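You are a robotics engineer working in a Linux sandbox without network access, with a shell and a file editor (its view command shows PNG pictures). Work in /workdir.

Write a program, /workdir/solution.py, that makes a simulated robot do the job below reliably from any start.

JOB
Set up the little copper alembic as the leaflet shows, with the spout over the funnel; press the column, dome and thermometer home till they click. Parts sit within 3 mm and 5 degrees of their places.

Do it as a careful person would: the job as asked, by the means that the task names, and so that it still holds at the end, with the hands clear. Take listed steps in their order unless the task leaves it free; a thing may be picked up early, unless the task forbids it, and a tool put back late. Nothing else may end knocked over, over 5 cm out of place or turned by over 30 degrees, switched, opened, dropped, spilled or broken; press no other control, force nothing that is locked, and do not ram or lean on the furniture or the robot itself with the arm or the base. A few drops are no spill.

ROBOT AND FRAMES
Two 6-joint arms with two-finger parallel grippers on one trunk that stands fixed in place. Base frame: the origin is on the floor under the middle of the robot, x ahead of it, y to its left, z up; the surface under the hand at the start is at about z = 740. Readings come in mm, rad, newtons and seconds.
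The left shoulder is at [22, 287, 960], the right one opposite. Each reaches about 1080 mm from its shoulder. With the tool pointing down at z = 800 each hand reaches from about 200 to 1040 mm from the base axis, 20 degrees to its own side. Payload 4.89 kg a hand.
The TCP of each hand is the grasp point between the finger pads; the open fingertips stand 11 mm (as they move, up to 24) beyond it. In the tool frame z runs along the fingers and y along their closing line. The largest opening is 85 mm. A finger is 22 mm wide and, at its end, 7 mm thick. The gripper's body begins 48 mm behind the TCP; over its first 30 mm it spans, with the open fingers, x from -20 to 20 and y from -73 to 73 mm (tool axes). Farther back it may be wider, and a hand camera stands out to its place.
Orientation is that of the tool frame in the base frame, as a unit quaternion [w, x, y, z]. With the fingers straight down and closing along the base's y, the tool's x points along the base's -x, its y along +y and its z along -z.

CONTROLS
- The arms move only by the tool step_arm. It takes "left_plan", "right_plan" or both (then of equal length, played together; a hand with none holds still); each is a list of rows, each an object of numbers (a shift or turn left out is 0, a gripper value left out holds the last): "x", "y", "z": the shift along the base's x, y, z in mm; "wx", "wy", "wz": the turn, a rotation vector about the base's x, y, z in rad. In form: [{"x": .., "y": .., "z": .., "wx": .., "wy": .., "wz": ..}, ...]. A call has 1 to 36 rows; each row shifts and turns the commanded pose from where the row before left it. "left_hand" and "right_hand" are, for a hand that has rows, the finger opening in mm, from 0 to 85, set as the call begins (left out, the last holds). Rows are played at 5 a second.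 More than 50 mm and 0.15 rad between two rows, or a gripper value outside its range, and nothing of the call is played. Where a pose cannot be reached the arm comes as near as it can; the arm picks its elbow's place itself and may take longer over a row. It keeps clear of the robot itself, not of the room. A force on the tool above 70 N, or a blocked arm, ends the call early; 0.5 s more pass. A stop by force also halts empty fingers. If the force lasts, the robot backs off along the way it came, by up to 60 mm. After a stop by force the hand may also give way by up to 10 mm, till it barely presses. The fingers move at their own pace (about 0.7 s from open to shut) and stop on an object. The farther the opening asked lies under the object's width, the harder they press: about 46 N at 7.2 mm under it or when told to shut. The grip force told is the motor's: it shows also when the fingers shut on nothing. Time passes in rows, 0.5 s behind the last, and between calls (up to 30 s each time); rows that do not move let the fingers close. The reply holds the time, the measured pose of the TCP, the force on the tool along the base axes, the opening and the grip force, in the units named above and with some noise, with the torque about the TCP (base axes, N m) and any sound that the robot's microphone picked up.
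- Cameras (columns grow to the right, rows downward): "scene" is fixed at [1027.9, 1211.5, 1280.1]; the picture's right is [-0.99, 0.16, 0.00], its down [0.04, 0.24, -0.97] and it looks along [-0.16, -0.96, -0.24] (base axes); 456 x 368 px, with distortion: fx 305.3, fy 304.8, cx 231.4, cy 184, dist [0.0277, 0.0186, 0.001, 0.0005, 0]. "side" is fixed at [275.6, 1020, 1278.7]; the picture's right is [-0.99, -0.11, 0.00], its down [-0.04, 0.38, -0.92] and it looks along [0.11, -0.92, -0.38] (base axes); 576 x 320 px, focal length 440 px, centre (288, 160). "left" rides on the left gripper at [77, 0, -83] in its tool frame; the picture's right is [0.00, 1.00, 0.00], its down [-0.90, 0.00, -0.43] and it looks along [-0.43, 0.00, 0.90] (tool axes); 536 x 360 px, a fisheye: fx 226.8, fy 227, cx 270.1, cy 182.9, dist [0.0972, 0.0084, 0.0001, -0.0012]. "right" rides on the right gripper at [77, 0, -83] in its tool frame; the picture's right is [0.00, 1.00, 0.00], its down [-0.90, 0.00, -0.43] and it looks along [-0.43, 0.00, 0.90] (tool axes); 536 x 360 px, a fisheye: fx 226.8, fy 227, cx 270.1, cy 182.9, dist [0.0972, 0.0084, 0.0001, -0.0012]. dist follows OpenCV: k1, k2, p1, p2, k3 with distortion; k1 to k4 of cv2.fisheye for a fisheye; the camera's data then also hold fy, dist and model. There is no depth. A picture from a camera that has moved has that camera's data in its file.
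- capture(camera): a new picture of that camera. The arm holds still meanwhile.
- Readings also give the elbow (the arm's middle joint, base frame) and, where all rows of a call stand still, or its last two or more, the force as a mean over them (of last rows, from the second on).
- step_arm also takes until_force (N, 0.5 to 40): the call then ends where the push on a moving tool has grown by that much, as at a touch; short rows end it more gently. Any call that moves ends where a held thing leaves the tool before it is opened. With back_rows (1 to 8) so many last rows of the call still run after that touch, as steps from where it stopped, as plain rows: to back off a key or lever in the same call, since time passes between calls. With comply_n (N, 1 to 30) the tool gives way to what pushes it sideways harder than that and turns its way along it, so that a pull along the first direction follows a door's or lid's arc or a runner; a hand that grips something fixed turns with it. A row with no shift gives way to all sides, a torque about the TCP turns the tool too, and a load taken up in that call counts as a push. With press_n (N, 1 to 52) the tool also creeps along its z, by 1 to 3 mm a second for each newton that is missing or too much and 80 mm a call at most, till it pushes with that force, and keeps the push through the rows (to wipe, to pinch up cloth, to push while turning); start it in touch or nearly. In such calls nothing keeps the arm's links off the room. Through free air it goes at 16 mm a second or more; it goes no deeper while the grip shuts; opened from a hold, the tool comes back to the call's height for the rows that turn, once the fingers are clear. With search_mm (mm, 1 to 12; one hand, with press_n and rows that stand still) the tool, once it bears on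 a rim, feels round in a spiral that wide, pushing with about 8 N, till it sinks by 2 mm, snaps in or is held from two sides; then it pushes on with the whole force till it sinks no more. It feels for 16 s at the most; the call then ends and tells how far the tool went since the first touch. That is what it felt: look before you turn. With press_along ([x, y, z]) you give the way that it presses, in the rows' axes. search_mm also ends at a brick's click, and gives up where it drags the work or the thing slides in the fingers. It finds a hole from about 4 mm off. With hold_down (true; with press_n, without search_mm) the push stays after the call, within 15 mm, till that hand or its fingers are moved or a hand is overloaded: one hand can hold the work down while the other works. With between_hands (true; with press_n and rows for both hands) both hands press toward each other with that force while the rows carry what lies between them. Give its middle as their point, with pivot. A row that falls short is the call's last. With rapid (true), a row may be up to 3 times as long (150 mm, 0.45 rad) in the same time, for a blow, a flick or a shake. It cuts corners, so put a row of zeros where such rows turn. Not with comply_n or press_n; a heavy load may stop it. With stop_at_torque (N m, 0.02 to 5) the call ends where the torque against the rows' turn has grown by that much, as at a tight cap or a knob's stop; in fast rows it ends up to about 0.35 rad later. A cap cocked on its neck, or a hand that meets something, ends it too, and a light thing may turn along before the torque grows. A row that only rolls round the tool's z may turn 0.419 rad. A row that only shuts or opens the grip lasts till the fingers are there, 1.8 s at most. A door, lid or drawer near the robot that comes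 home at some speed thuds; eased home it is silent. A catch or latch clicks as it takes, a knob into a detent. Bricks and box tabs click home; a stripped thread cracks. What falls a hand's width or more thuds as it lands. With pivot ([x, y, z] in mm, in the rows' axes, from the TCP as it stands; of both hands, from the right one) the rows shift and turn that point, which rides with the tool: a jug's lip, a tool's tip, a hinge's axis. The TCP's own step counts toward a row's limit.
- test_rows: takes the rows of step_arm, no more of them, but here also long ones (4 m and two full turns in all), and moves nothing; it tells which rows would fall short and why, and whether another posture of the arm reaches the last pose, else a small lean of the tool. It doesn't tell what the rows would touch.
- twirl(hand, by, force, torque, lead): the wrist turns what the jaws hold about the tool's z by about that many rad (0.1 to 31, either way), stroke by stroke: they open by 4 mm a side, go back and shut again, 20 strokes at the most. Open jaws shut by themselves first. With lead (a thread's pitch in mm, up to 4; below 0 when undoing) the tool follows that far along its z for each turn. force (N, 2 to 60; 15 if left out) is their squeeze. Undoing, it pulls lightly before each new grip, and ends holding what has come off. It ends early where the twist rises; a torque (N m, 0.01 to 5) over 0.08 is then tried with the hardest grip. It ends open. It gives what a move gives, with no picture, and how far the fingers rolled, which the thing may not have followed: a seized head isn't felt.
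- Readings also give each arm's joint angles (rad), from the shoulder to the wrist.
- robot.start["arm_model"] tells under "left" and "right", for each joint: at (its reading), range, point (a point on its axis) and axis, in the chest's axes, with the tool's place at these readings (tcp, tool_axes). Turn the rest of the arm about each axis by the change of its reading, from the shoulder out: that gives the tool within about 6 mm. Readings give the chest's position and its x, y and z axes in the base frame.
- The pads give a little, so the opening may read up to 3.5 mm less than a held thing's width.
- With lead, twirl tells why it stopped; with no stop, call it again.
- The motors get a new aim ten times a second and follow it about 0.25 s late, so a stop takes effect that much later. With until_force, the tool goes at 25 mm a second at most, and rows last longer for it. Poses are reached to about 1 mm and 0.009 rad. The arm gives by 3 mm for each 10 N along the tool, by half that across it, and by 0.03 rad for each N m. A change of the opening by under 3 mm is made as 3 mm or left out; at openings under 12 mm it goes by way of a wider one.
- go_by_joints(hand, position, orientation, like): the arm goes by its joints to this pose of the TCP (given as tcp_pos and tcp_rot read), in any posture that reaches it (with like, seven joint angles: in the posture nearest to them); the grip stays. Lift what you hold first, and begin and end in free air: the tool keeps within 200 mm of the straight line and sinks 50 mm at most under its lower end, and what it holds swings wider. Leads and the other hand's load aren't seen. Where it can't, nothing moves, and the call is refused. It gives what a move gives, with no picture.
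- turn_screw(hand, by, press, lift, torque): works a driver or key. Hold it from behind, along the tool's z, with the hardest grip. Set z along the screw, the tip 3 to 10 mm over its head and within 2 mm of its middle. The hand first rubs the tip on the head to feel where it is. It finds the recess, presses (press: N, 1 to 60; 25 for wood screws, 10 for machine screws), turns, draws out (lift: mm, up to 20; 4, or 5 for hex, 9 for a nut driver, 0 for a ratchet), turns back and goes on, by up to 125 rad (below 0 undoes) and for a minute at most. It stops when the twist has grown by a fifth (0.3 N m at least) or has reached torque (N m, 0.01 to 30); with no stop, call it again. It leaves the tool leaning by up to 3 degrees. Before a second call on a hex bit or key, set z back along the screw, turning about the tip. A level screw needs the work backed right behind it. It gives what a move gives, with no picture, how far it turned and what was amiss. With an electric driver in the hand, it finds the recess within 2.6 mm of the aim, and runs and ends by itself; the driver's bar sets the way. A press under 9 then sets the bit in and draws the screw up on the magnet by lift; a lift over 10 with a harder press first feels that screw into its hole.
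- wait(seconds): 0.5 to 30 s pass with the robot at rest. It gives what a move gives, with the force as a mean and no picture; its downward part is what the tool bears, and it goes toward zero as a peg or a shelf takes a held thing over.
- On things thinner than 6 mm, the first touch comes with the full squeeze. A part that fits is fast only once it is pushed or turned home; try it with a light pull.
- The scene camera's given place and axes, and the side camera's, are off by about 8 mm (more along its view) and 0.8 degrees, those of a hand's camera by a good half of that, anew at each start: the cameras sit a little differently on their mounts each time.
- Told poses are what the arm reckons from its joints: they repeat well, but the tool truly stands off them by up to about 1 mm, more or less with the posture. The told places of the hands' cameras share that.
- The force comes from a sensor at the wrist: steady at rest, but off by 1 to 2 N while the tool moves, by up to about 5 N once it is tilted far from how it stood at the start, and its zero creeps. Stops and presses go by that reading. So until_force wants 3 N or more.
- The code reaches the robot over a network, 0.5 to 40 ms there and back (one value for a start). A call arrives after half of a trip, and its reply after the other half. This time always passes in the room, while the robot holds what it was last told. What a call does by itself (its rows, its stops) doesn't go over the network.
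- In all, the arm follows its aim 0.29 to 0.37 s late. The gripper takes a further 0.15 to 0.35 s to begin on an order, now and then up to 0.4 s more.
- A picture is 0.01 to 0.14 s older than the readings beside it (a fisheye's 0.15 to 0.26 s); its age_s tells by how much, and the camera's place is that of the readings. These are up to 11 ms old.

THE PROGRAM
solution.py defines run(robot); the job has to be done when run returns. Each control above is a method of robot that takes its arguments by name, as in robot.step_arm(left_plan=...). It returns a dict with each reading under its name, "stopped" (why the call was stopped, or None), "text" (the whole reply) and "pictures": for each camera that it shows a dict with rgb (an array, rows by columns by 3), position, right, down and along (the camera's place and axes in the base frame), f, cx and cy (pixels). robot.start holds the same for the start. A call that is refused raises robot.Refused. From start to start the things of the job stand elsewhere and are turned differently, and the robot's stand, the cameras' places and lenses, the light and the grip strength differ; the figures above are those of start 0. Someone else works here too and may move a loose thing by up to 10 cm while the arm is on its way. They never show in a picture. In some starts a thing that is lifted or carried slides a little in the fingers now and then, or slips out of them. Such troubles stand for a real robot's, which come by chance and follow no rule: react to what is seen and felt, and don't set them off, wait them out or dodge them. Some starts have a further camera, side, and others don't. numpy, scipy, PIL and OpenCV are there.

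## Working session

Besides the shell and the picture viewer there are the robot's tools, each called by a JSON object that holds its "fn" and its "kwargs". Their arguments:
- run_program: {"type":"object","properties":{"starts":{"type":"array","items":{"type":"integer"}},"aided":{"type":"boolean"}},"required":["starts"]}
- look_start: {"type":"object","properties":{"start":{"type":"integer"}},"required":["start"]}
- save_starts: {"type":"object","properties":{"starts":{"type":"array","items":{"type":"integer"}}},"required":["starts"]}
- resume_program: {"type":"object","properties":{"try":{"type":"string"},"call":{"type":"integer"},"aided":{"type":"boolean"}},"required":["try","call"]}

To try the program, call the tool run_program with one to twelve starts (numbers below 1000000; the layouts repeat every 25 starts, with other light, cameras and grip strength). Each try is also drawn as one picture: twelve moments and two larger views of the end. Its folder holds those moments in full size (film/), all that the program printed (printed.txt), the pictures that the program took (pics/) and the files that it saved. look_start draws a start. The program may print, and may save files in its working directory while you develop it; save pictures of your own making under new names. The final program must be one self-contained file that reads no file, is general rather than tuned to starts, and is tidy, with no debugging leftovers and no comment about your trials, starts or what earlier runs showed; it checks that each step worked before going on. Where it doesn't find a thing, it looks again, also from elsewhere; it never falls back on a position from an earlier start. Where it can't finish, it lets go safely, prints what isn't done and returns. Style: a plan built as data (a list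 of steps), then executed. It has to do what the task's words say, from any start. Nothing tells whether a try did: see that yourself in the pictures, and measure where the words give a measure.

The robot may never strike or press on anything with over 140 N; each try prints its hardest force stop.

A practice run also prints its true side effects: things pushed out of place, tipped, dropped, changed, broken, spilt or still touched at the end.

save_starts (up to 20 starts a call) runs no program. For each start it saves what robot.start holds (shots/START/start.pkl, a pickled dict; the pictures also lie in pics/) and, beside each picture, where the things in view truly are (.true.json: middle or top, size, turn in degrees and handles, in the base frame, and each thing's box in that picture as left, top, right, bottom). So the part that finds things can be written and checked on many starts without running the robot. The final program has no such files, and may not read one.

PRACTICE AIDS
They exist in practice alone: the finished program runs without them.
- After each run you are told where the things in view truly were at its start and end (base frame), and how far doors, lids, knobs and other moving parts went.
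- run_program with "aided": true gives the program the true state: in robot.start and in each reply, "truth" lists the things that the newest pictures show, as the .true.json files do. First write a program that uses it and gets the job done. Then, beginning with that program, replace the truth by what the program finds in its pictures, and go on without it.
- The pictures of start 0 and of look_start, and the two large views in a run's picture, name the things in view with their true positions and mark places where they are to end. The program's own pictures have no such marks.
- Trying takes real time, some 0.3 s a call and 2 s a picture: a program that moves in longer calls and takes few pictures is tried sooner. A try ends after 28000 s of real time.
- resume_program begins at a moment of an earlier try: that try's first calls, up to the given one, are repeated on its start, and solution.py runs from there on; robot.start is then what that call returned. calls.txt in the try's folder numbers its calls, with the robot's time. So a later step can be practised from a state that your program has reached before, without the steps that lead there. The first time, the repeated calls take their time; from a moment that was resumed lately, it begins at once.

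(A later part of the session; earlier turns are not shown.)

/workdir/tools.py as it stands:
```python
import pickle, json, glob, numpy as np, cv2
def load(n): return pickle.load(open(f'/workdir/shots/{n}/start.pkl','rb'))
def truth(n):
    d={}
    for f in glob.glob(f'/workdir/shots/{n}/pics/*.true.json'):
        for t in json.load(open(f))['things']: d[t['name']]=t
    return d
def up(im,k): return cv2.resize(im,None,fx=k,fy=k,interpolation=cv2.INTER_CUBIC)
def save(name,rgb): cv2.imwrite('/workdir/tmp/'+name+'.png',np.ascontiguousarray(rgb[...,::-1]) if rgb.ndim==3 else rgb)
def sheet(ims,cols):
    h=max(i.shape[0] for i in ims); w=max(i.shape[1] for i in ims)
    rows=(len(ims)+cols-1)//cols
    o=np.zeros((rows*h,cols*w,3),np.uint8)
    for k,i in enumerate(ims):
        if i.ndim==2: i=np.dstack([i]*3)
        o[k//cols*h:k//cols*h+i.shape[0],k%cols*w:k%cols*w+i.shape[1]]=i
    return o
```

View /workdir/tmp/a.png

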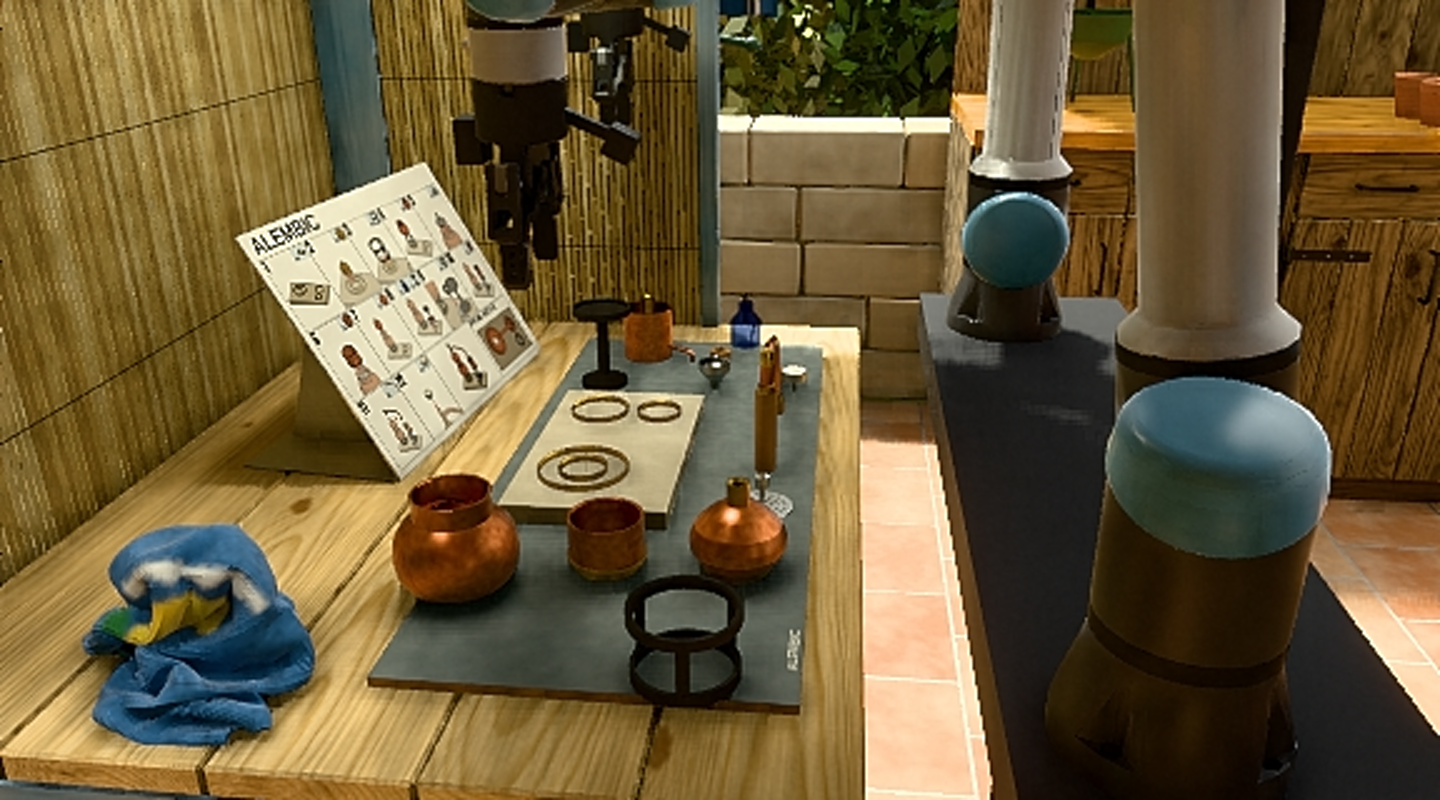

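View /workdir/tmp/b.png

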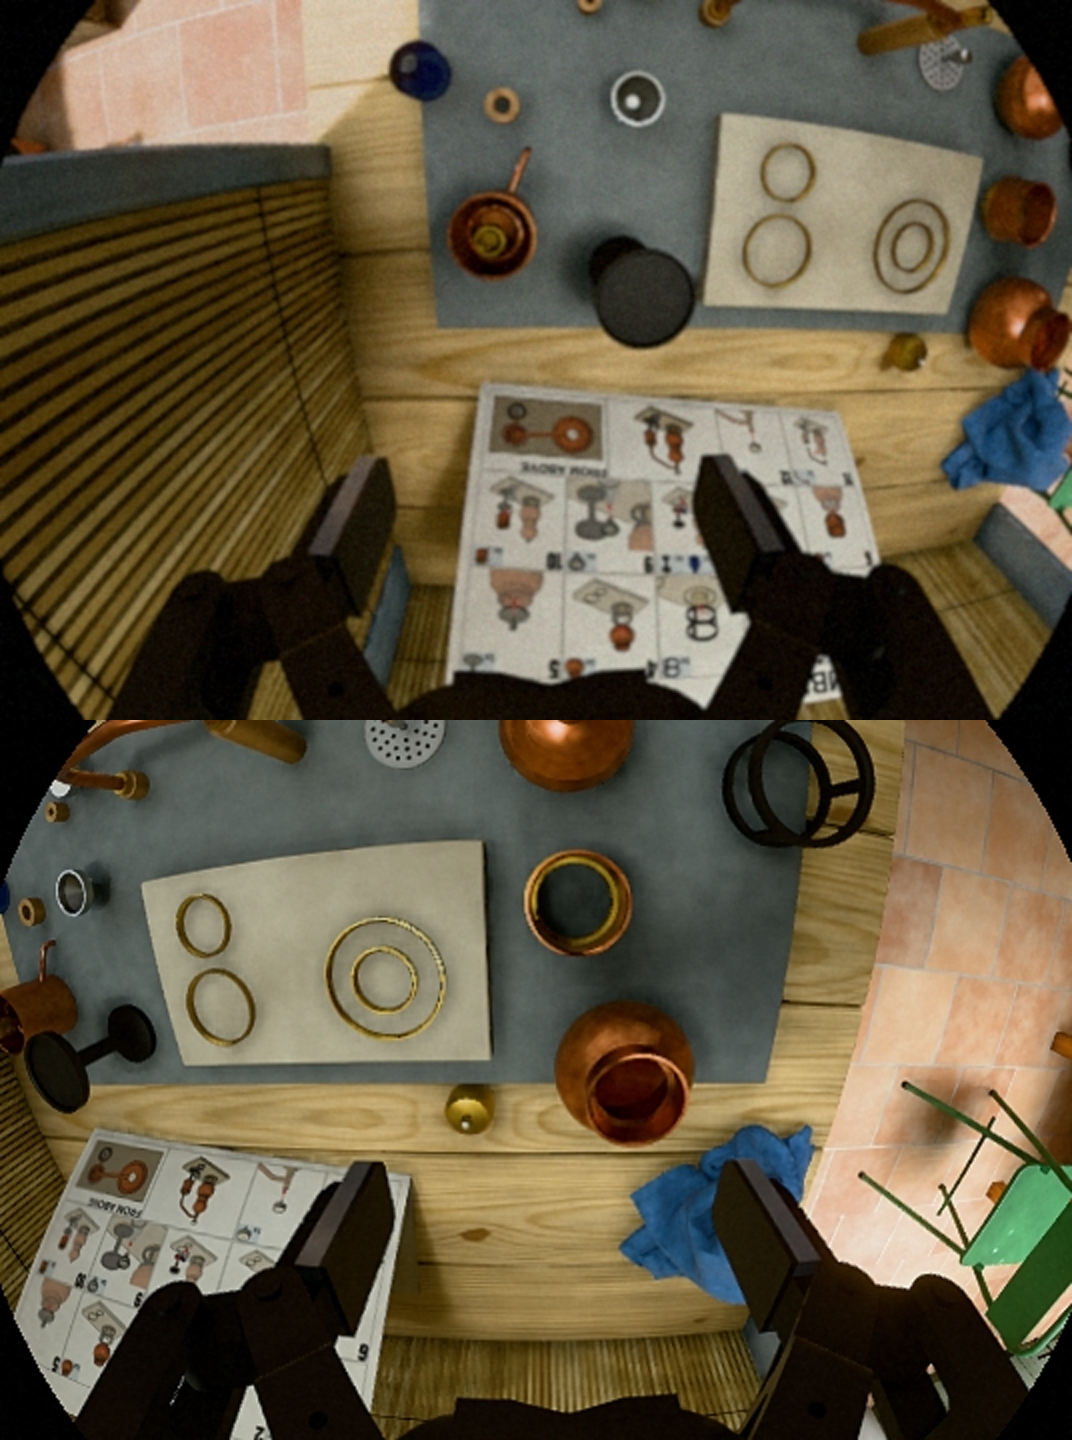

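```bash
cd /workdir; python3 -c "
from tools import *
names=['spirit burner','iron trivet','still pot','herb sieve','still column','onion dome','cooler stand','coil cooler','little flask','little funnel','still thermometer','swan neck','alembic leaflet']
T=[truth(n) for n in range(25)]
print([ (n,t['alembic work board']['centre'][:2],t['alembic work board']['yaw'],t['stone slab']['centre'],t['stone slab']['yaw']) for n,t in enumerate(T)])
for k in names:
    print(k)
    s=''
    for n,t in enumerate(T):
        b=np.array(t['alembic work board']['centre'])
        if k in t:
            v=t[k]; c=np.array(v['centre']); s+=f'{n}:({c[0]-b[0]:.0f},{c[1]-b[1]:.0f},{c[2]:.0f} y{v[\"yaw\"]:.0f}'+(f' T{v[\"tilt\"]}' if v['tilt'] else '')+') '
        else: s+=f'{n}:- '
    print(s)
print(set(k for t in T for k in t))
"
```

```text
[(0, [470.0, -50.0], -90.0, [525.0, -50.0, 764.0], -90.0), (1, [570.0, 50.0], -90.0, [625.0, 50.0, 764.0], -90.0), (2, [420.0, 0.0], -90.0, [475.0, 0.0, 764.0], -90.0), (3, [470.0, 50.0], -90.0, [525.0, 50.0, 764.0], -90.0), (4, [470.0, 50.0], -90.0, [525.0, 50.0, 764.0], -90.0), (5, [420.0, 0.0], -90.0, [475.0, 0.0, 764.0], -90.0), (6, [420.0, -100.0], -90.0, [475.0, -100.0, 764.0], -90.0), (7, [420.0, 50.0], -90.0, [475.0, 50.0, 764.0], -90.0), (8, [420.0, -100.0], -90.0, [475.0, -100.0, 764.0], -90.0), (9, [670.0, 50.0], -90.0, [725.0, 50.0, 764.0], -90.0), (10, [420.0, 0.0], -90.0, [475.0, 0.0, 764.0], -90.0), (11, [520.0, -50.0], -90.0, [575.0, -50.0, 764.0], -90.0), (12, [721.0, -57.0], -45.0, [760.0, -18.0, 764.0], -45.0), (13, [470.0, -50.0], -90.0, [525.0, -50.0, 764.0], -90.0), (14, [420.0, 0.0], -90.0, [475.0, 0.0, 764.0], -90.0), (15, [470.0, 50.0], -90.0, [525.0, 50.0, 764.0], -90.0), (16, [420.0, 0.0], -90.0, [475.0, 0.0, 764.0], -90.0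), (17, [470.0, 50.0], -90.0, [525.0, 50.0, 764.0], -90.0), (18, [420.0, 0.0], -90.0, [475.0, 0.0, 764.0], -90.0), (19, [420.0, 0.0], -90.0, [475.0, 0.0, 764.0], -90.0), (20, [520.0, 50.0], -90.0, [575.0, 50.0, 764.0], -90.0), (21, [570.0, 50.0], -90.0, [625.0, 50.0, 764.0], -90.0), (22, [470.0, 50.0], -90.0, [525.0, 50.0, 764.0], -90.0), (23, [420.0, 50.0], -90.0, [475.0, 50.0, 764.0], -90.0), (24, [470.0, 50.0], -90.0, [525.0, 50.0, 764.0], -90.0)]
spirit burner
0:(194,126,761 y149) 1:(105,232,771 y113) 2:(157,202,771 y-11) 3:(206,185,761 y-16) 4:(193,145,761 y179) 5:(111,235,771 y-100) 6:(213,141,761 y-127) 7:(202,178,761 y-88) 8:(209,206,761 y177) 9:(198,127,761 y134) 10:(193,178,766 y-40 T15) 11:(96,244,771 y54) 12:(38,254,761 y87) 13:(206,44,761 y-150) 14:(192,85,761 y12) 15:(125,205,771 y-90) 16:(209,78,761 y-109) 17:(196,89,761 y163) 18:(95,205,771 y-120) 19:(209,72,761 y-146) 20:(211,25,761 y-32) 21:(217,163,761 y160) 22:(152,211,771 y-116) 23:(179,213,769 y108 T31) 24:(188,63,766 y-110 T17) 
iron trivet
0:(-79,370,781 y126) 1:(-123,378,781 y163) 2:(-89,429,777 y126 T8) 3:(-57,335,781 y-18) 4:(-102,373,781 y-147) 5:(-146,392,779 y-109 T11) 6:(-74,369,781 y51) 7:(-138,391,780 y-37 T13) 8:(-108,390,781 y-167) 9:(-125,386,781 y104) 10:(-93,384,781 y141) 11:(-155,384,778 y82 T11) 12:(-314,165,781 y95) 13:(-60,354,781 y-26) 14:(-43,364,781 y85) 15:(-79,430,777 y78 T8) 16:(-67,410,780 y-141 T13) 17:(-88,423,778 y-12 T9) 18:(-140,400,778 y51 T11) 19:(-74,408,780 y77 T13) 20:(-116,425,777 y140 T9) 21:(-95,367,781 y-113) 22:(3,393,781 y-19) 23:(-20,369,781 y-112) 24:(-56,357,781 y-52) 
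still pot
0:(142,256,795 y-87) 1:(52,354,795 y-178) 2:(95,388,795 y-60) 3:(82,352,795 y14) 4:(102,354,795 y-164) 5:(78,428,791 y-179 T10) 6:(106,412,793 y-135 T16) 7:(68,430,791 y47 T10) 8:(27,358,795 y-12) 9:(80,418,792 y19 T13) 10:(112,348,795 y-22) 11:(118,367,795 y-50) 12:(-265,336,791 y-74 T11) 13:(123,291,795 y2) 14:(111,423,791 y-27 T11) 15:(93,361,795 y-130) 16:(115,374,795 y-126) 17:(90,320,795 y-90) 18:(86,419,792 y165 T13) 19:(60,394,795 y-11) 20:(65,366,795 y-1) 21:(143,342,795 y-100) 22:(137,395,795 y174) 23:(117,340,795 y-96) 24:(101,415,793 y-6 T14) 
herb sieve
0:(-118,91,769 y8) 1:(-152,98,769 y22) 2:(-108,85,769 y-124) 3:(-115,110,769 y-90) 4:(-115,58,769 y-99) 5:(-124,73,769 y-120) 6:(-87,110,769 y38) 7:(-115,110,769 y-90) 8:(-139,99,769 y-173) 9:(-103,95,769 y88) 10:(-157,61,769 y176) 11:(-141,66,769 y79) 12:(-122,-33,769 y-61) 13:(-82,106,769 y4) 14:(-150,64,769 y121) 15:(-88,81,769 y76) 16:(-153,87,769 y-43) 17:(-117,77,769 y-52) 18:(-166,108,769 y89) 19:(-82,69,769 y162) 20:(-85,74,769 y2) 21:(-150,96,769 y2) 22:(-115,110,769 y-90) 23:(-115,110,769 y-90) 24:(-178,66,767 y-90 T18) 
still column
0:(15,215,776 y-90) 1:(15,215,776 y-90) 2:(24,244,776 y-103) 3:(15,215,776 y-90) 4:(-18,249,776 y-90) 5:(15,215,776 y-90) 6:(-15,235,776 y-35) 7:(109,286,776 y1) 8:(15,215,776 y-90) 9:(46,273,776 y93) 10:(15,215,776 y-90) 11:(15,215,776 y-90) 12:(-163,208,776 y-153) 13:(-7,205,776 y-91) 14:(15,215,776 y-90) 15:(15,215,776 y-90) 16:(15,215,776 y-90) 17:(15,215,776 y-90) 18:(15,215,776 y-90) 19:(15,215,776 y-90) 20:(-71,297,776 y176) 21:(15,215,776 y-90) 22:(37,273,776 y-110) 23:(22,221,776 y-81) 24:(15,215,776 y-90) 
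onion dome
0:(-105,207,793 y-90) 1:(-98,257,793 y-93) 2:(-105,207,793 y-90) 3:(-105,207,793 y-90) 4:(-147,227,793 y133) 5:(-105,207,793 y-90) 6:(-145,227,793 y-31) 7:(-134,214,793 y-90) 8:(-105,207,793 y-90) 9:(-146,218,793 y-164) 10:(-105,207,793 y-90) 11:(-134,214,793 y-11) 12:(-222,55,793 y-1) 13:(-152,224,793 y0) 14:(-105,207,793 y-90) 15:(-105,207,793 y-90) 16:(-140,222,793 y80) 17:(-142,211,793 y-14) 18:(-105,207,793 y-90) 19:(-127,239,793 y-143) 20:(-155,172,793 y-5) 21:(-105,207,793 y-90) 22:(-105,207,793 y-90) 23:(-105,207,793 y-90) 24:(-147,204,793 y-38) 
cooler stand
0:(110,-225,803 y-90) 1:(85,-269,803 y-176) 2:(106,-271,803 y-123) 3:(68,-256,803 y-173) 4:(100,-229,803 y-135) 5:(222,42,793 y-137) 6:(110,-225,803 y-90) 7:(223,21,793 y-87) 8:(202,15,793 y103) 9:(115,-207,803 y11) 10:(131,-234,803 y-3) 11:(106,-434,797 y-11 T11) 12:(281,-102,803 y-27) 13:(139,-267,803 y-72) 14:(110,-225,803 y-90) 15:(85,-282,803 y79) 16:(110,-225,803 y-90) 17:(106,-235,803 y-57) 18:(109,-298,803 y-91) 19:(110,-225,803 y-90) 20:(48,-211,803 y66) 21:(122,-251,803 y119) 22:(100,-426,798 y-77 T14) 23:(218,44,793 y134) 24:(51,-435,793 y-102) 
coil cooler
0:(52,-328,792 y-112) 1:(77,-419,786 y-141 T4) 2:(136,-380,792 y88) 3:(118,-375,792 y-161) 4:(106,-386,792 y-74) 5:(121,-328,792 y-63) 6:(46,-368,792 y-161) 7:(123,-417,789 y79 T18) 8:(51,-291,792 y39) 9:(129,-440,787 y23 T9) 10:(92,-417,790 y138 T10) 11:(90,-258,792 y-162) 12:(352,-246,786 y-84 T4) 13:(120,-410,792 y102 T19) 14:(89,-335,792 y-90) 15:(117,-431,787 y-91 T10) 16:(85,-380,792 y-113) 17:(84,-362,792 y171) 18:(63,-414,792 y-41) 19:(53,-421,789 y128 T10) 20:(125,-337,792 y-70) 21:(104,-395,792 y-35) 22:(109,-311,792 y-93) 23:(102,-427,787 y-64 T15) 24:(64,-286,792 y71) 
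little flask
0:(-59,-394,781 y-123) 1:(-31,-377,781 y-79) 2:(-8,-255,781 y-105) 3:(-4,-387,781 y132) 4:(-148,-366,781 y-179) 5:(-103,-231,781 y-18) 6:(-46,-256,781 y45) 7:(-167,-187,781 y81) 8:(-81,-218,781 y-123) 9:(-147,-348,781 y103) 10:(-95,-226,781 y88) 11:(-103,-362,781 y-153) 12:(108,-154,781 y-49) 13:(-6,-387,781 y-31) 14:(-95,-368,781 y-8) 15:(-52,-249,781 y-89) 16:(31,-198,781 y8) 17:(-98,-293,781 y114) 18:(5,-220,781 y-90) 19:(-95,-337,781 y-124) 20:(-27,-430,771 y156) 21:(-157,-344,781 y-103) 22:(-159,-199,781 y-87) 23:(-38,-202,781 y-8) 24:(-76,-424,776 y14 T16) 
little funnel
0:(-34,-224,768 y117) 1:(-103,-204,768 y-93) 2:(-32,-380,768 y-138) 3:(-166,-193,768 y-177) 4:(-57,-207,768 y178) 5:(-49,-416,753 y-16 T58) 6:(-82,-398,768 y-33) 7:(-106,-359,768 y-117) 8:(-98,-318,768 y90) 9:(-34,-289,768 y170) 10:(-97,-394,768 y21) 11:(-39,-266,768 y101) 12:(172,-122,768 y139) 13:(-138,-322,768 y68) 14:(-8,-301,768 y-37) 15:(-9,-371,768 y18) 16:(-85,-407,758 y-20) 17:(-101,-370,768 y170) 18:(-55,-246,768 y165) 19:(-180,-219,758 y-12) 20:(-79,-351,768 y-13) 21:(-2,-267,768 y-98) 22:(-134,-329,768 y62) 23:(-22,-272,768 y33) 24:(-124,-352,768 y101) 
still thermometer
0:(-136,-223,764 y-46) 1:(-165,-277,764 y-153) 2:(-136,-362,764 y26) 3:(-117,-362,764 y122) 4:(-166,-289,764 y41) 5:(-178,-323,754 y-81) 6:(-182,-194,754 y-26) 7:(-85,-217,764 y108) 8:(-173,-297,754 y9) 9:(-153,-229,764 y173) 10:(-181,-268,754 y180) 11:(-179,-197,754 y-10) 12:(287,-315,754 y77) 13:(-108,-201,764 y76) 14:(-163,-300,764 y-62) 15:(-163,-331,764 y-104) 16:(-168,-266,764 y-67) 17:(-180,-230,754 y35) 18:(-148,-240,764 y101) 19:(-86,-196,764 y0) 20:(-75,-242,764 y-157) 21:(-121,-200,764 y132) 22:(-41,-390,764 y-133) 23:(-103,-345,764 y-49) 24:(-49,-282,764 y-171) 
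swan neck
0:(-115,-78,819 y-90) 1:(-115,-78,819 y-90) 2:(-115,-78,819 y-90) 3:(-115,-78,819 y-90) 4:(-115,-78,819 y-90) 5:(-115,-78,819 y-90) 6:(-115,-78,819 y-90) 7:(-115,-78,819 y-90) 8:(-115,-78,819 y-90) 9:(-115,-78,819 y-90) 10:(-115,-78,819 y-90) 11:(-115,-78,819 y-90) 12:(-26,-136,819 y-45) 13:(-115,-78,819 y-90) 14:(-115,-78,819 y-90) 15:(-115,-78,819 y-90) 16:(-115,-78,819 y-90) 17:(-115,-78,819 y-90) 18:(-115,-78,819 y-90) 19:(-115,-78,819 y-90) 20:(-115,-78,819 y-90) 21:(-115,-78,819 y-90) 22:(-115,-78,819 y-90) 23:(-115,-78,819 y-90) 24:(-115,-78,819 y-90) 
alembic leaflet
0:(349,-161,873 y-96) 1:(361,-238,873 y-86) 2:(347,-191,873 y-77) 3:(318,-249,873 y-84) 4:(339,-270,873 y-84) 5:(311,-242,873 y-92) 6:(328,-223,873 y-87) 7:(351,-273,873 y-96) 8:(330,-271,873 y-90) 9:- 10:(311,-246,873 y-83) 11:(353,-267,873 y-99) 12:- 13:(348,-259,873 y-82) 14:(315,-273,873 y-94) 15:(333,-247,873 y-100) 16:(338,-213,873 y-76) 17:(355,-240,873 y-99) 18:(326,-233,873 y-81) 19:(335,-235,873 y-84) 20:(334,-256,873 y-99) 21:(300,-139,873 y-92) 22:(356,-267,873 y-79) 23:(299,-271,873 y-89) 24:(362,-179,873 y-100) 
{'herb sieve', 'cooler stand', 'coil cooler', 'little flask', 'little funnel', 'still thermometer', 'stone slab', 'swan neck', 'little blue t-shirt', 'onion dome', 'still pot', 'iron trivet', 'alembic leaflet', 'still column', 'alembic work board', 'spirit burner'}
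```

```bash
cd /workdir; python3 -c "
from tools import *
save('a',sheet([load(n)['pictures']['side']['rgb'] for n in (1,2,5,7,9,11,12,22,23,24)],2))
"
```

```text
(no output)
```

View /workdir/tmp/a.png

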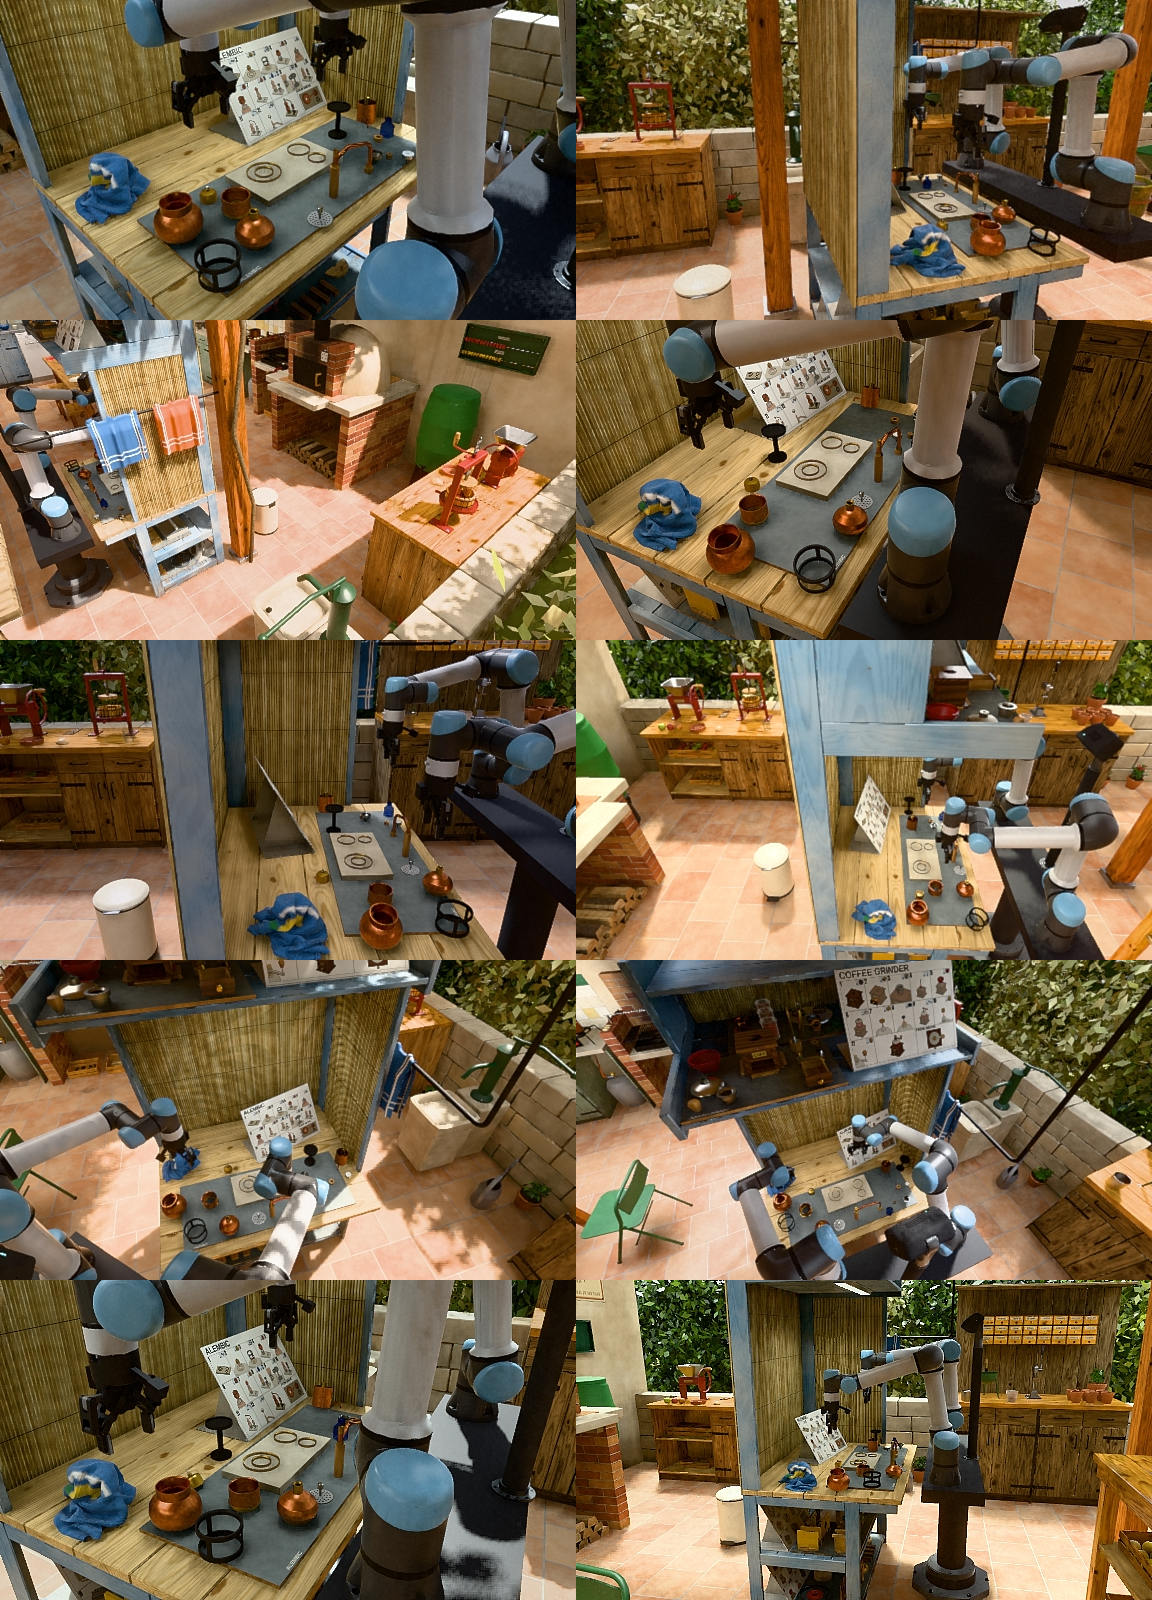

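```bash
cd /workdir; cat > xlib.py <<'E'
import numpy as np, pickle
from scipy.spatial.transform import Rotation as Rot
def qmat(q): return Rot.from_quat([q[1],q[2],q[3],q[0]]).as_matrix()
def rz(a): return Rot.from_euler('z',a,degrees=True).as_matrix()
def ry(a): return Rot.from_euler('y',a,degrees=True).as_matrix()
def rx(a): return Rot.from_euler('x',a,degrees=True).as_matrix()
DOWN=np.diag([-1.,1,-1])
CAM=np.array([77.,0,-83])
class X:
    def __init__(s,robot):
        s.r=robot; s.last=robot.start; s.shots=[]
    def pose(s,h): return np.array(s.last[h+'_tcp_pos'],float),qmat(s.last[h+'_tcp_rot'])
    def rows(s,h,p,R,step=45,astep=0.14):
        p0,R0=s.pose(h); d=np.array(p,float)-p0; w=Rot.from_matrix(R@R0.T).as_rotvec()
        n=int(max(1,np.ceil(np.linalg.norm(d)/step),np.ceil(np.linalg.norm(w)/astep)))
        return [dict(zip(('x','y','z','wx','wy','wz'),map(float,np.r_[d,w]/n)))]*n
    def call(s,h,rows,grip=None,say=False,**k):
        a={h+'_plan':rows}
        if grip is not None: a[h+'_hand']=float(grip)
        s.last=s.r.step_arm(**a,**k)
        if say or s.last['stopped']: s.say(h)
        return s.last
    def say(s,h,t=''):
        l=s.last
        print(t,h,'t',l['clock'],'p',l[h+'_tcp_pos'],'F',l[h+'_wrist_force'],'T',l[h+'_wrist_torque'],'gap',l[h+'_finger_gap'],l[h+'_gripper_force'],'stop',l['stopped'],{k:v for k,v in l.items() if k not in s.r.start and k!='truth'})
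    def go(s,h,p,R=None,grip=None,step=45,astep=0.14,**k):
        if R is None: R=s.pose(h)[1]
        rows=s.rows(h,p,R,step,astep)
        while rows:
            s.call(h,rows[:36],grip,**k); rows=rows[36:]
            if s.last['stopped']: break
        p1,R1=s.pose(h)
        return p1-np.array(p), Rot.from_matrix(R1@R.T).as_rotvec()
    def shot(s,h,tag=''):
        r=s.r.capture(camera=h); pic=dict(r['pictures'][h]); pic['tag']=tag; pic['cam']=h
        pic['read']={k:v for k,v in r.items() if k not in('pictures',)}
        s.shots.append(pic); return pic
    def dump(s): pickle.dump(s.shots,open('shots.pkl','wb'))
E
cat > e1.py <<'E'
def run(robot):
    x=X(robot)
    print(x.go('left',[500,300,1050],DOWN)); print(x.last['text']); print(list(x.last))
    c=np.array([819.,-211,873]); Z=rz(-6)
    up=Z@np.array([0.5,0,0.866]); n=Z@np.array([-0.866,0,0.5]); side=Z@np.array([0,1.,0])
    c=np.array([800.,-209,873])
    R=Z@ry(-45)@DOWN
    for v in (100,20,-50):
        for u in (-130,-40,50,140):
            cam=c+u*side+v*up+n*150
            e=x.go('right',cam-R@CAM,R)
            print(u,v,np.round(e[0],1),np.round(e[1],4),x.last['right_joint angles'])
            x.call('right',[{}])
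            x.shot('right',f'leaf {u} {v}')
    x.go('right',[500,-250,1050],DOWN)
    x.dump()
E
cat xlib.py e1.py > solution.py
```

```text
(no output)
```

{"fn": "run_program", "kwargs": {"starts": [0], "aided": true}}

```text
start 0: the program ran to its end; ended at 32 s after 38 calls; force stops 0; side effects: none; picture: runs/003_start0/film.png
truly, at the start (base frame, mm): spirit burner middle [664.0, 76.0, 761.0], turned 149.0 degrees; iron trivet middle [391.0, 320.0, 781.0], turned 126.0 degrees; still pot middle [612.0, 206.0, 795.0], turned -87.0 degrees; herb sieve middle [352.0, 41.0, 769.0], turned 8.0 degrees; cooler stand middle [580.0, -275.0, 803.0], turned -90.0 degrees; coil cooler middle [522.0, -378.0, 792.0], turned -112.0 degrees; little flask middle [411.0, -444.0, 781.0], turned -123.0 degrees; little funnel middle [436.0, -274.0, 768.0], turned 117.0 degrees; swan neck middle [355.0, -128.0, 819.0], turned -90.0 degrees; still column middle [485.0, 165.0, 776.0], turned -90.0 degrees; onion dome middle [365.0, 157.0, 793.0], turned -90.0 degrees; still thermometer middle [334.0, -273.0, 764.0], turned -46.0 degrees; stone slab middle [525.0, -50.0, 764.0], turned -90.0 degrees; alembic work board middle [470.0, -50.0, 790.0], turned -90.0 degrees; alembic leaflet middle [819.0, -211.0, 873.0], turned -96.0 degrees; little blue t-shirt middle [786.0, 333.0, 775.0], its own corners (two of the hem, then the upper outer ends) [[711.0, 335.0, 742.0], [777.0, 340.0, 741.0], [839.0, 242.0, 741.0], [728.0, 416.0, 741.0]], the middle of its top edge [876.0, 310.0, 742.0], 21% lying open
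truly, at the end (base frame, mm): spirit burner middle [664.0, 76.0, 761.0], turned 149.0 degrees; iron trivet middle [391.0, 320.0, 781.0], turned 126.0 degrees; still pot middle [612.0, 206.0, 795.0], turned -87.0 degrees; herb sieve middle [352.0, 41.0, 769.0], turned 8.0 degrees; cooler stand middle [580.0, -275.0, 803.0], turned -90.0 degrees; coil cooler middle [522.0, -378.0, 792.0], turned -112.0 degrees; little flask middle [411.0, -444.0, 781.0], turned -123.0 degrees; little funnel middle [436.0, -274.0, 768.0], turned 117.0 degrees; swan neck middle [355.0, -128.0, 819.0], turned -90.0 degrees; still column middle [485.0, 165.0, 776.0], turned -90.0 degrees; onion dome middle [365.0, 157.0, 793.0], turned -90.0 degrees; still thermometer middle [334.0, -273.0, 764.0], turned -46.0 degrees; stone slab middle [525.0, -50.0, 764.0], turned -90.0 degrees; alembic work board middle [470.0, -50.0, 790.0], turned -90.0 degrees; alembic leaflet middle [819.0, -211.0, 873.0], turned -96.0 degrees; little blue t-shirt middle [786.0, 333.0, 775.0], its own corners (two of the hem, then the upper outer ends) [[711.0, 335.0, 742.0], [777.0, 340.0, 741.0], [839.0, 242.0, 741.0], [728.0, 416.0, 741.0]], the middle of its top edge [876.0, 310.0, 742.0], 21% lying open
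(array([0. , 0. , 0.2]), array([-0.00399999, -0.002     ,  0.002     ]))
clock: 1.5
left_tcp_pos: [500.0, 300.0, 1050.2]
left_tcp_rot: [0.001, -0.001, 1.0, -0.002]
left_wrist_force: [0.7, -0.2, 1.0]
left_wrist_torque: [0.03, 0.11, 0.0]
left_finger_gap: 85.1
left_gripper_force: 0.1
left_joint angles: [-0.035, -0.11, 0.0, 1.913, 1.806, 1.567, -0.033]
left_elbow: [14.0, 410.9, 1382.0]
right_tcp_pos: [567.6, -349.7, 1073.1]
right_tcp_rot: [0.0, -0.001, 1.0, 0.0]
right_wrist_force: [-0.2, -0.3, -0.2]
right_wrist_torque: [0.04, -0.01, 0.0]
right_finger_gap: 85.1
right_gripper_force: 0.1
right_joint angles: [-0.127, 0.019, 0.0, 1.73, 1.751, 1.571, -0.129]
right_elbow: [68.9, -413.8, 1385.0]
left joints allow a turn about the tool's z of: [2.967, -2.967]
chest position: [0.3, 0.0, 960.2]
chest axes: [[1.0, 0.0001, -0.0001], [-0.0001, 1.0, 0.0], [0.0001, 0.0, 1.0]]
['stopped', 'text', 'clock', 'left_tcp_pos', 'left_tcp_rot', 'left_wrist_force', 'left_wrist_torque', 'left_finger_gap', 'left_gripper_force', 'left_joint angles', 'left_elbow', 'right_tcp_pos', 'right_tcp_rot', 'right_wrist_force', 'right_wrist_torque', 'right_finger_gap', 'right_gripper_force', 'right_joint angles', 'right_elbow', "left joints allow a turn about the tool's z of", 'chest position', 'chest axes', 'truth', 'pictures']
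-130 100 [-0.8 -0.1  0.5] [ 0.0052  0.004  -0.0015] [-0.066, 0.44, 0.0, 1.702, 2.922, 1.597, 0.033]
-40 100 [ 0.3 -0.4 -0.3] [-0.0041  0.0027 -0.0053] [0.087, 0.503, 0.0, 1.604, 2.882, 1.712, 0.136]
50 100 [-0.2  0.9  0.6] [-0.0042 -0.0055 -0.0008] [0.227, 0.585, 0.0, 1.471, 2.817, 1.808, 0.236]
140 100 [-0.3 -0.2 -0.5] [-0.0022  0.0044 -0.0046] [0.346, 0.688, 0.0, 1.283, 2.7, 1.887, 0.332]
-130 20 [0.1 0.6 0.1] [ 0.0025 -0.004   0.0041] [-0.063, 0.473, 0.0, 1.881, 3.143, 1.595, 0.028]
-40 20 [-0.2 -1.4  0.2] [ 0.0008 -0.0021  0.0033] [0.096, 0.527, 0.0, 1.787, 3.091, 1.71, 0.141]
50 20 [-0.3 -0.2  0.1] [-0.0002  0.0006  0.0007] [0.243, 0.602, 0.0, 1.648, 3.005, 1.813, 0.25]
140 20 [ 0.6  0.2 -0.1] [-0.0012  0.0025 -0.0019] [0.372, 0.698, 0.0, 1.464, 2.887, 1.902, 0.351]
-130 -50 [-0.3  0.   0.3] [0.0009 0.0005 0.0033] [-0.059, 0.534, 0.0, 2.011, 3.33, 1.599, 0.031]
-40 -50 [ 0.  -0.2  0. ] [-0.0012  0.0025 -0.0019] [0.112, 0.585, 0.0, 1.909, 3.264, 1.724, 0.155]
50 -50 [-0.2 -0.3 -0.8] [-0.003   0.0026 -0.0027] [0.264, 0.651, 0.0, 1.772, 3.17, 1.831, 0.267]
140 -50 [-0.2  0.5  0. ] [-0.0022 -0.0045 -0.0109] [0.4, 0.737, 0.0, 1.593, 3.051, 1.929, 0.379]
```

```bash
cd /workdir; ls runs/003_start0 runs/003_start0/pics | head -40; cat runs/003_start0/calls.txt | head -8; cat >> tools.py <<'E'
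from scipy.spatial.transform import Rotation as Rot
def shots(run): return pickle.load(open(glob.glob(f'/workdir/runs/{run}*/shots.pkl')[0],'rb'))
def project(pic,P):
    d=np.asarray(P,float)-pic['position']
    x,y,z=d@pic['right'],d@pic['down'],d@pic['along']
    r=np.hypot(x,y)+1e-9; th=np.arctan2(r,z); k=pic['dist']; t2=th*th
    td=th*(1+t2*(k[0]+t2*(k[1]+t2*(k[2]+t2*k[3]))))
    return np.stack([pic['cx']+pic['f']*td*x/r,pic['cy']+pic['fy']*td*y/r],-1)
def warp(pic,o,a,b,w,h,s):
    u,v=np.meshgrid((np.arange(int(w*s))+.5)/s-w/2,(np.arange(int(h*s))+.5)/s-h/2)
    uv=project(pic,np.asarray(o)+u[...,None]*np.asarray(a)+v[...,None]*np.asarray(b)).astype(np.float32)
    return cv2.remap(pic['rgb'],uv[...,0],uv[...,1],cv2.INTER_CUBIC)
E
python3 -c "
from tools import *
S=shots('003')
save('a',sheet([p['rgb'][::-1,::-1] for p in S[:8]],2))
"
```

```text
runs/003_start0:
calls.txt
film
film.png
pics
printed.txt
shots.pkl
solution.py

runs/003_start0/pics:
000_left.json
000_left.png
000_right.json
000_right.png
000_scene.json
000_scene.png
000_side.json
000_side.png
004_right.json
004_right.png
008_right.json
008_right.png
011_right.json
011_right.png
014_right.json
014_right.png
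018_right.json
018_right.png
021_right.json
021_right.png
025_right.json
025_right.png
028_right.json
028_right.png
032_right.json
032_right.png
035_right.json
035_right.png
038_right.json
038_right.png
1 1.5 s step_arm
2 3.3 s step_arm
3 4.1 s step_arm
4 4.1 s capture
5 5.4 s step_arm
6 6.2 s step_arm
7 6.2 s capture
8 7.4 s step_arm
```

View /workdir/tmp/a.png

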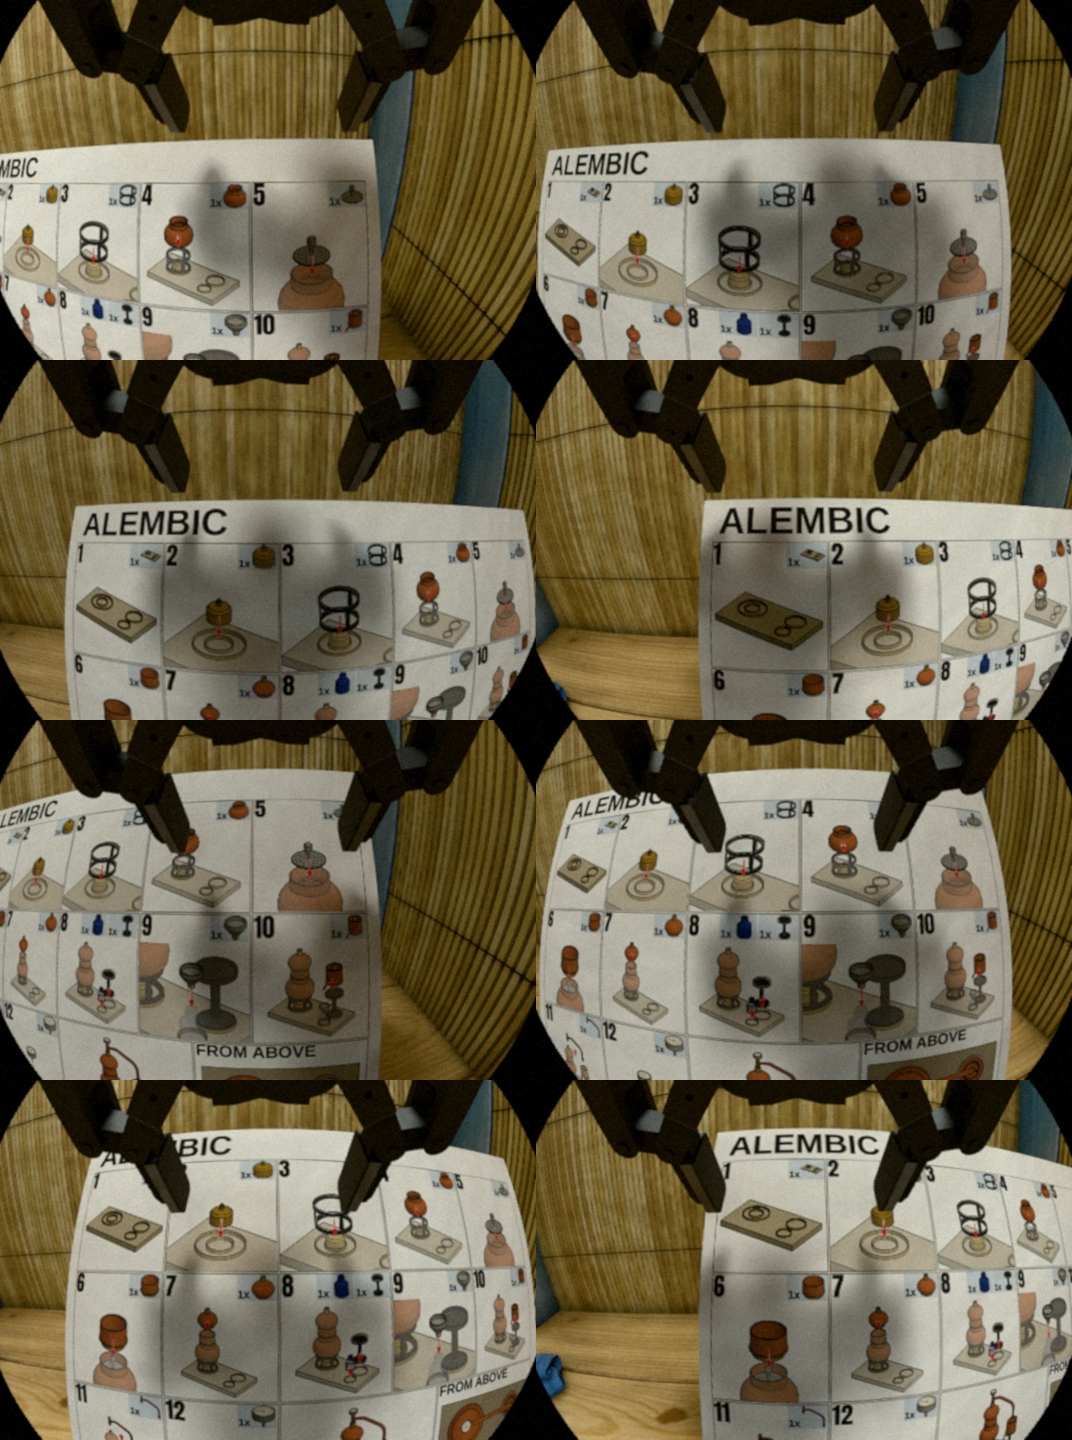

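```bash
cd /workdir; python3 -c "
from tools import *
S=shots('003')
def e(p):
    i=p['rgb'][::-1,::-1][170:360,110:430]; i=up(i,2.6).astype(float); return np.clip(i*255/np.percentile(i,98),0,255).astype(np.uint8)
save('a',sheet([e(p) for p in S[8:12]]+[e(S[4]),e(S[5])],2))
"
```

```text
(no output)
```

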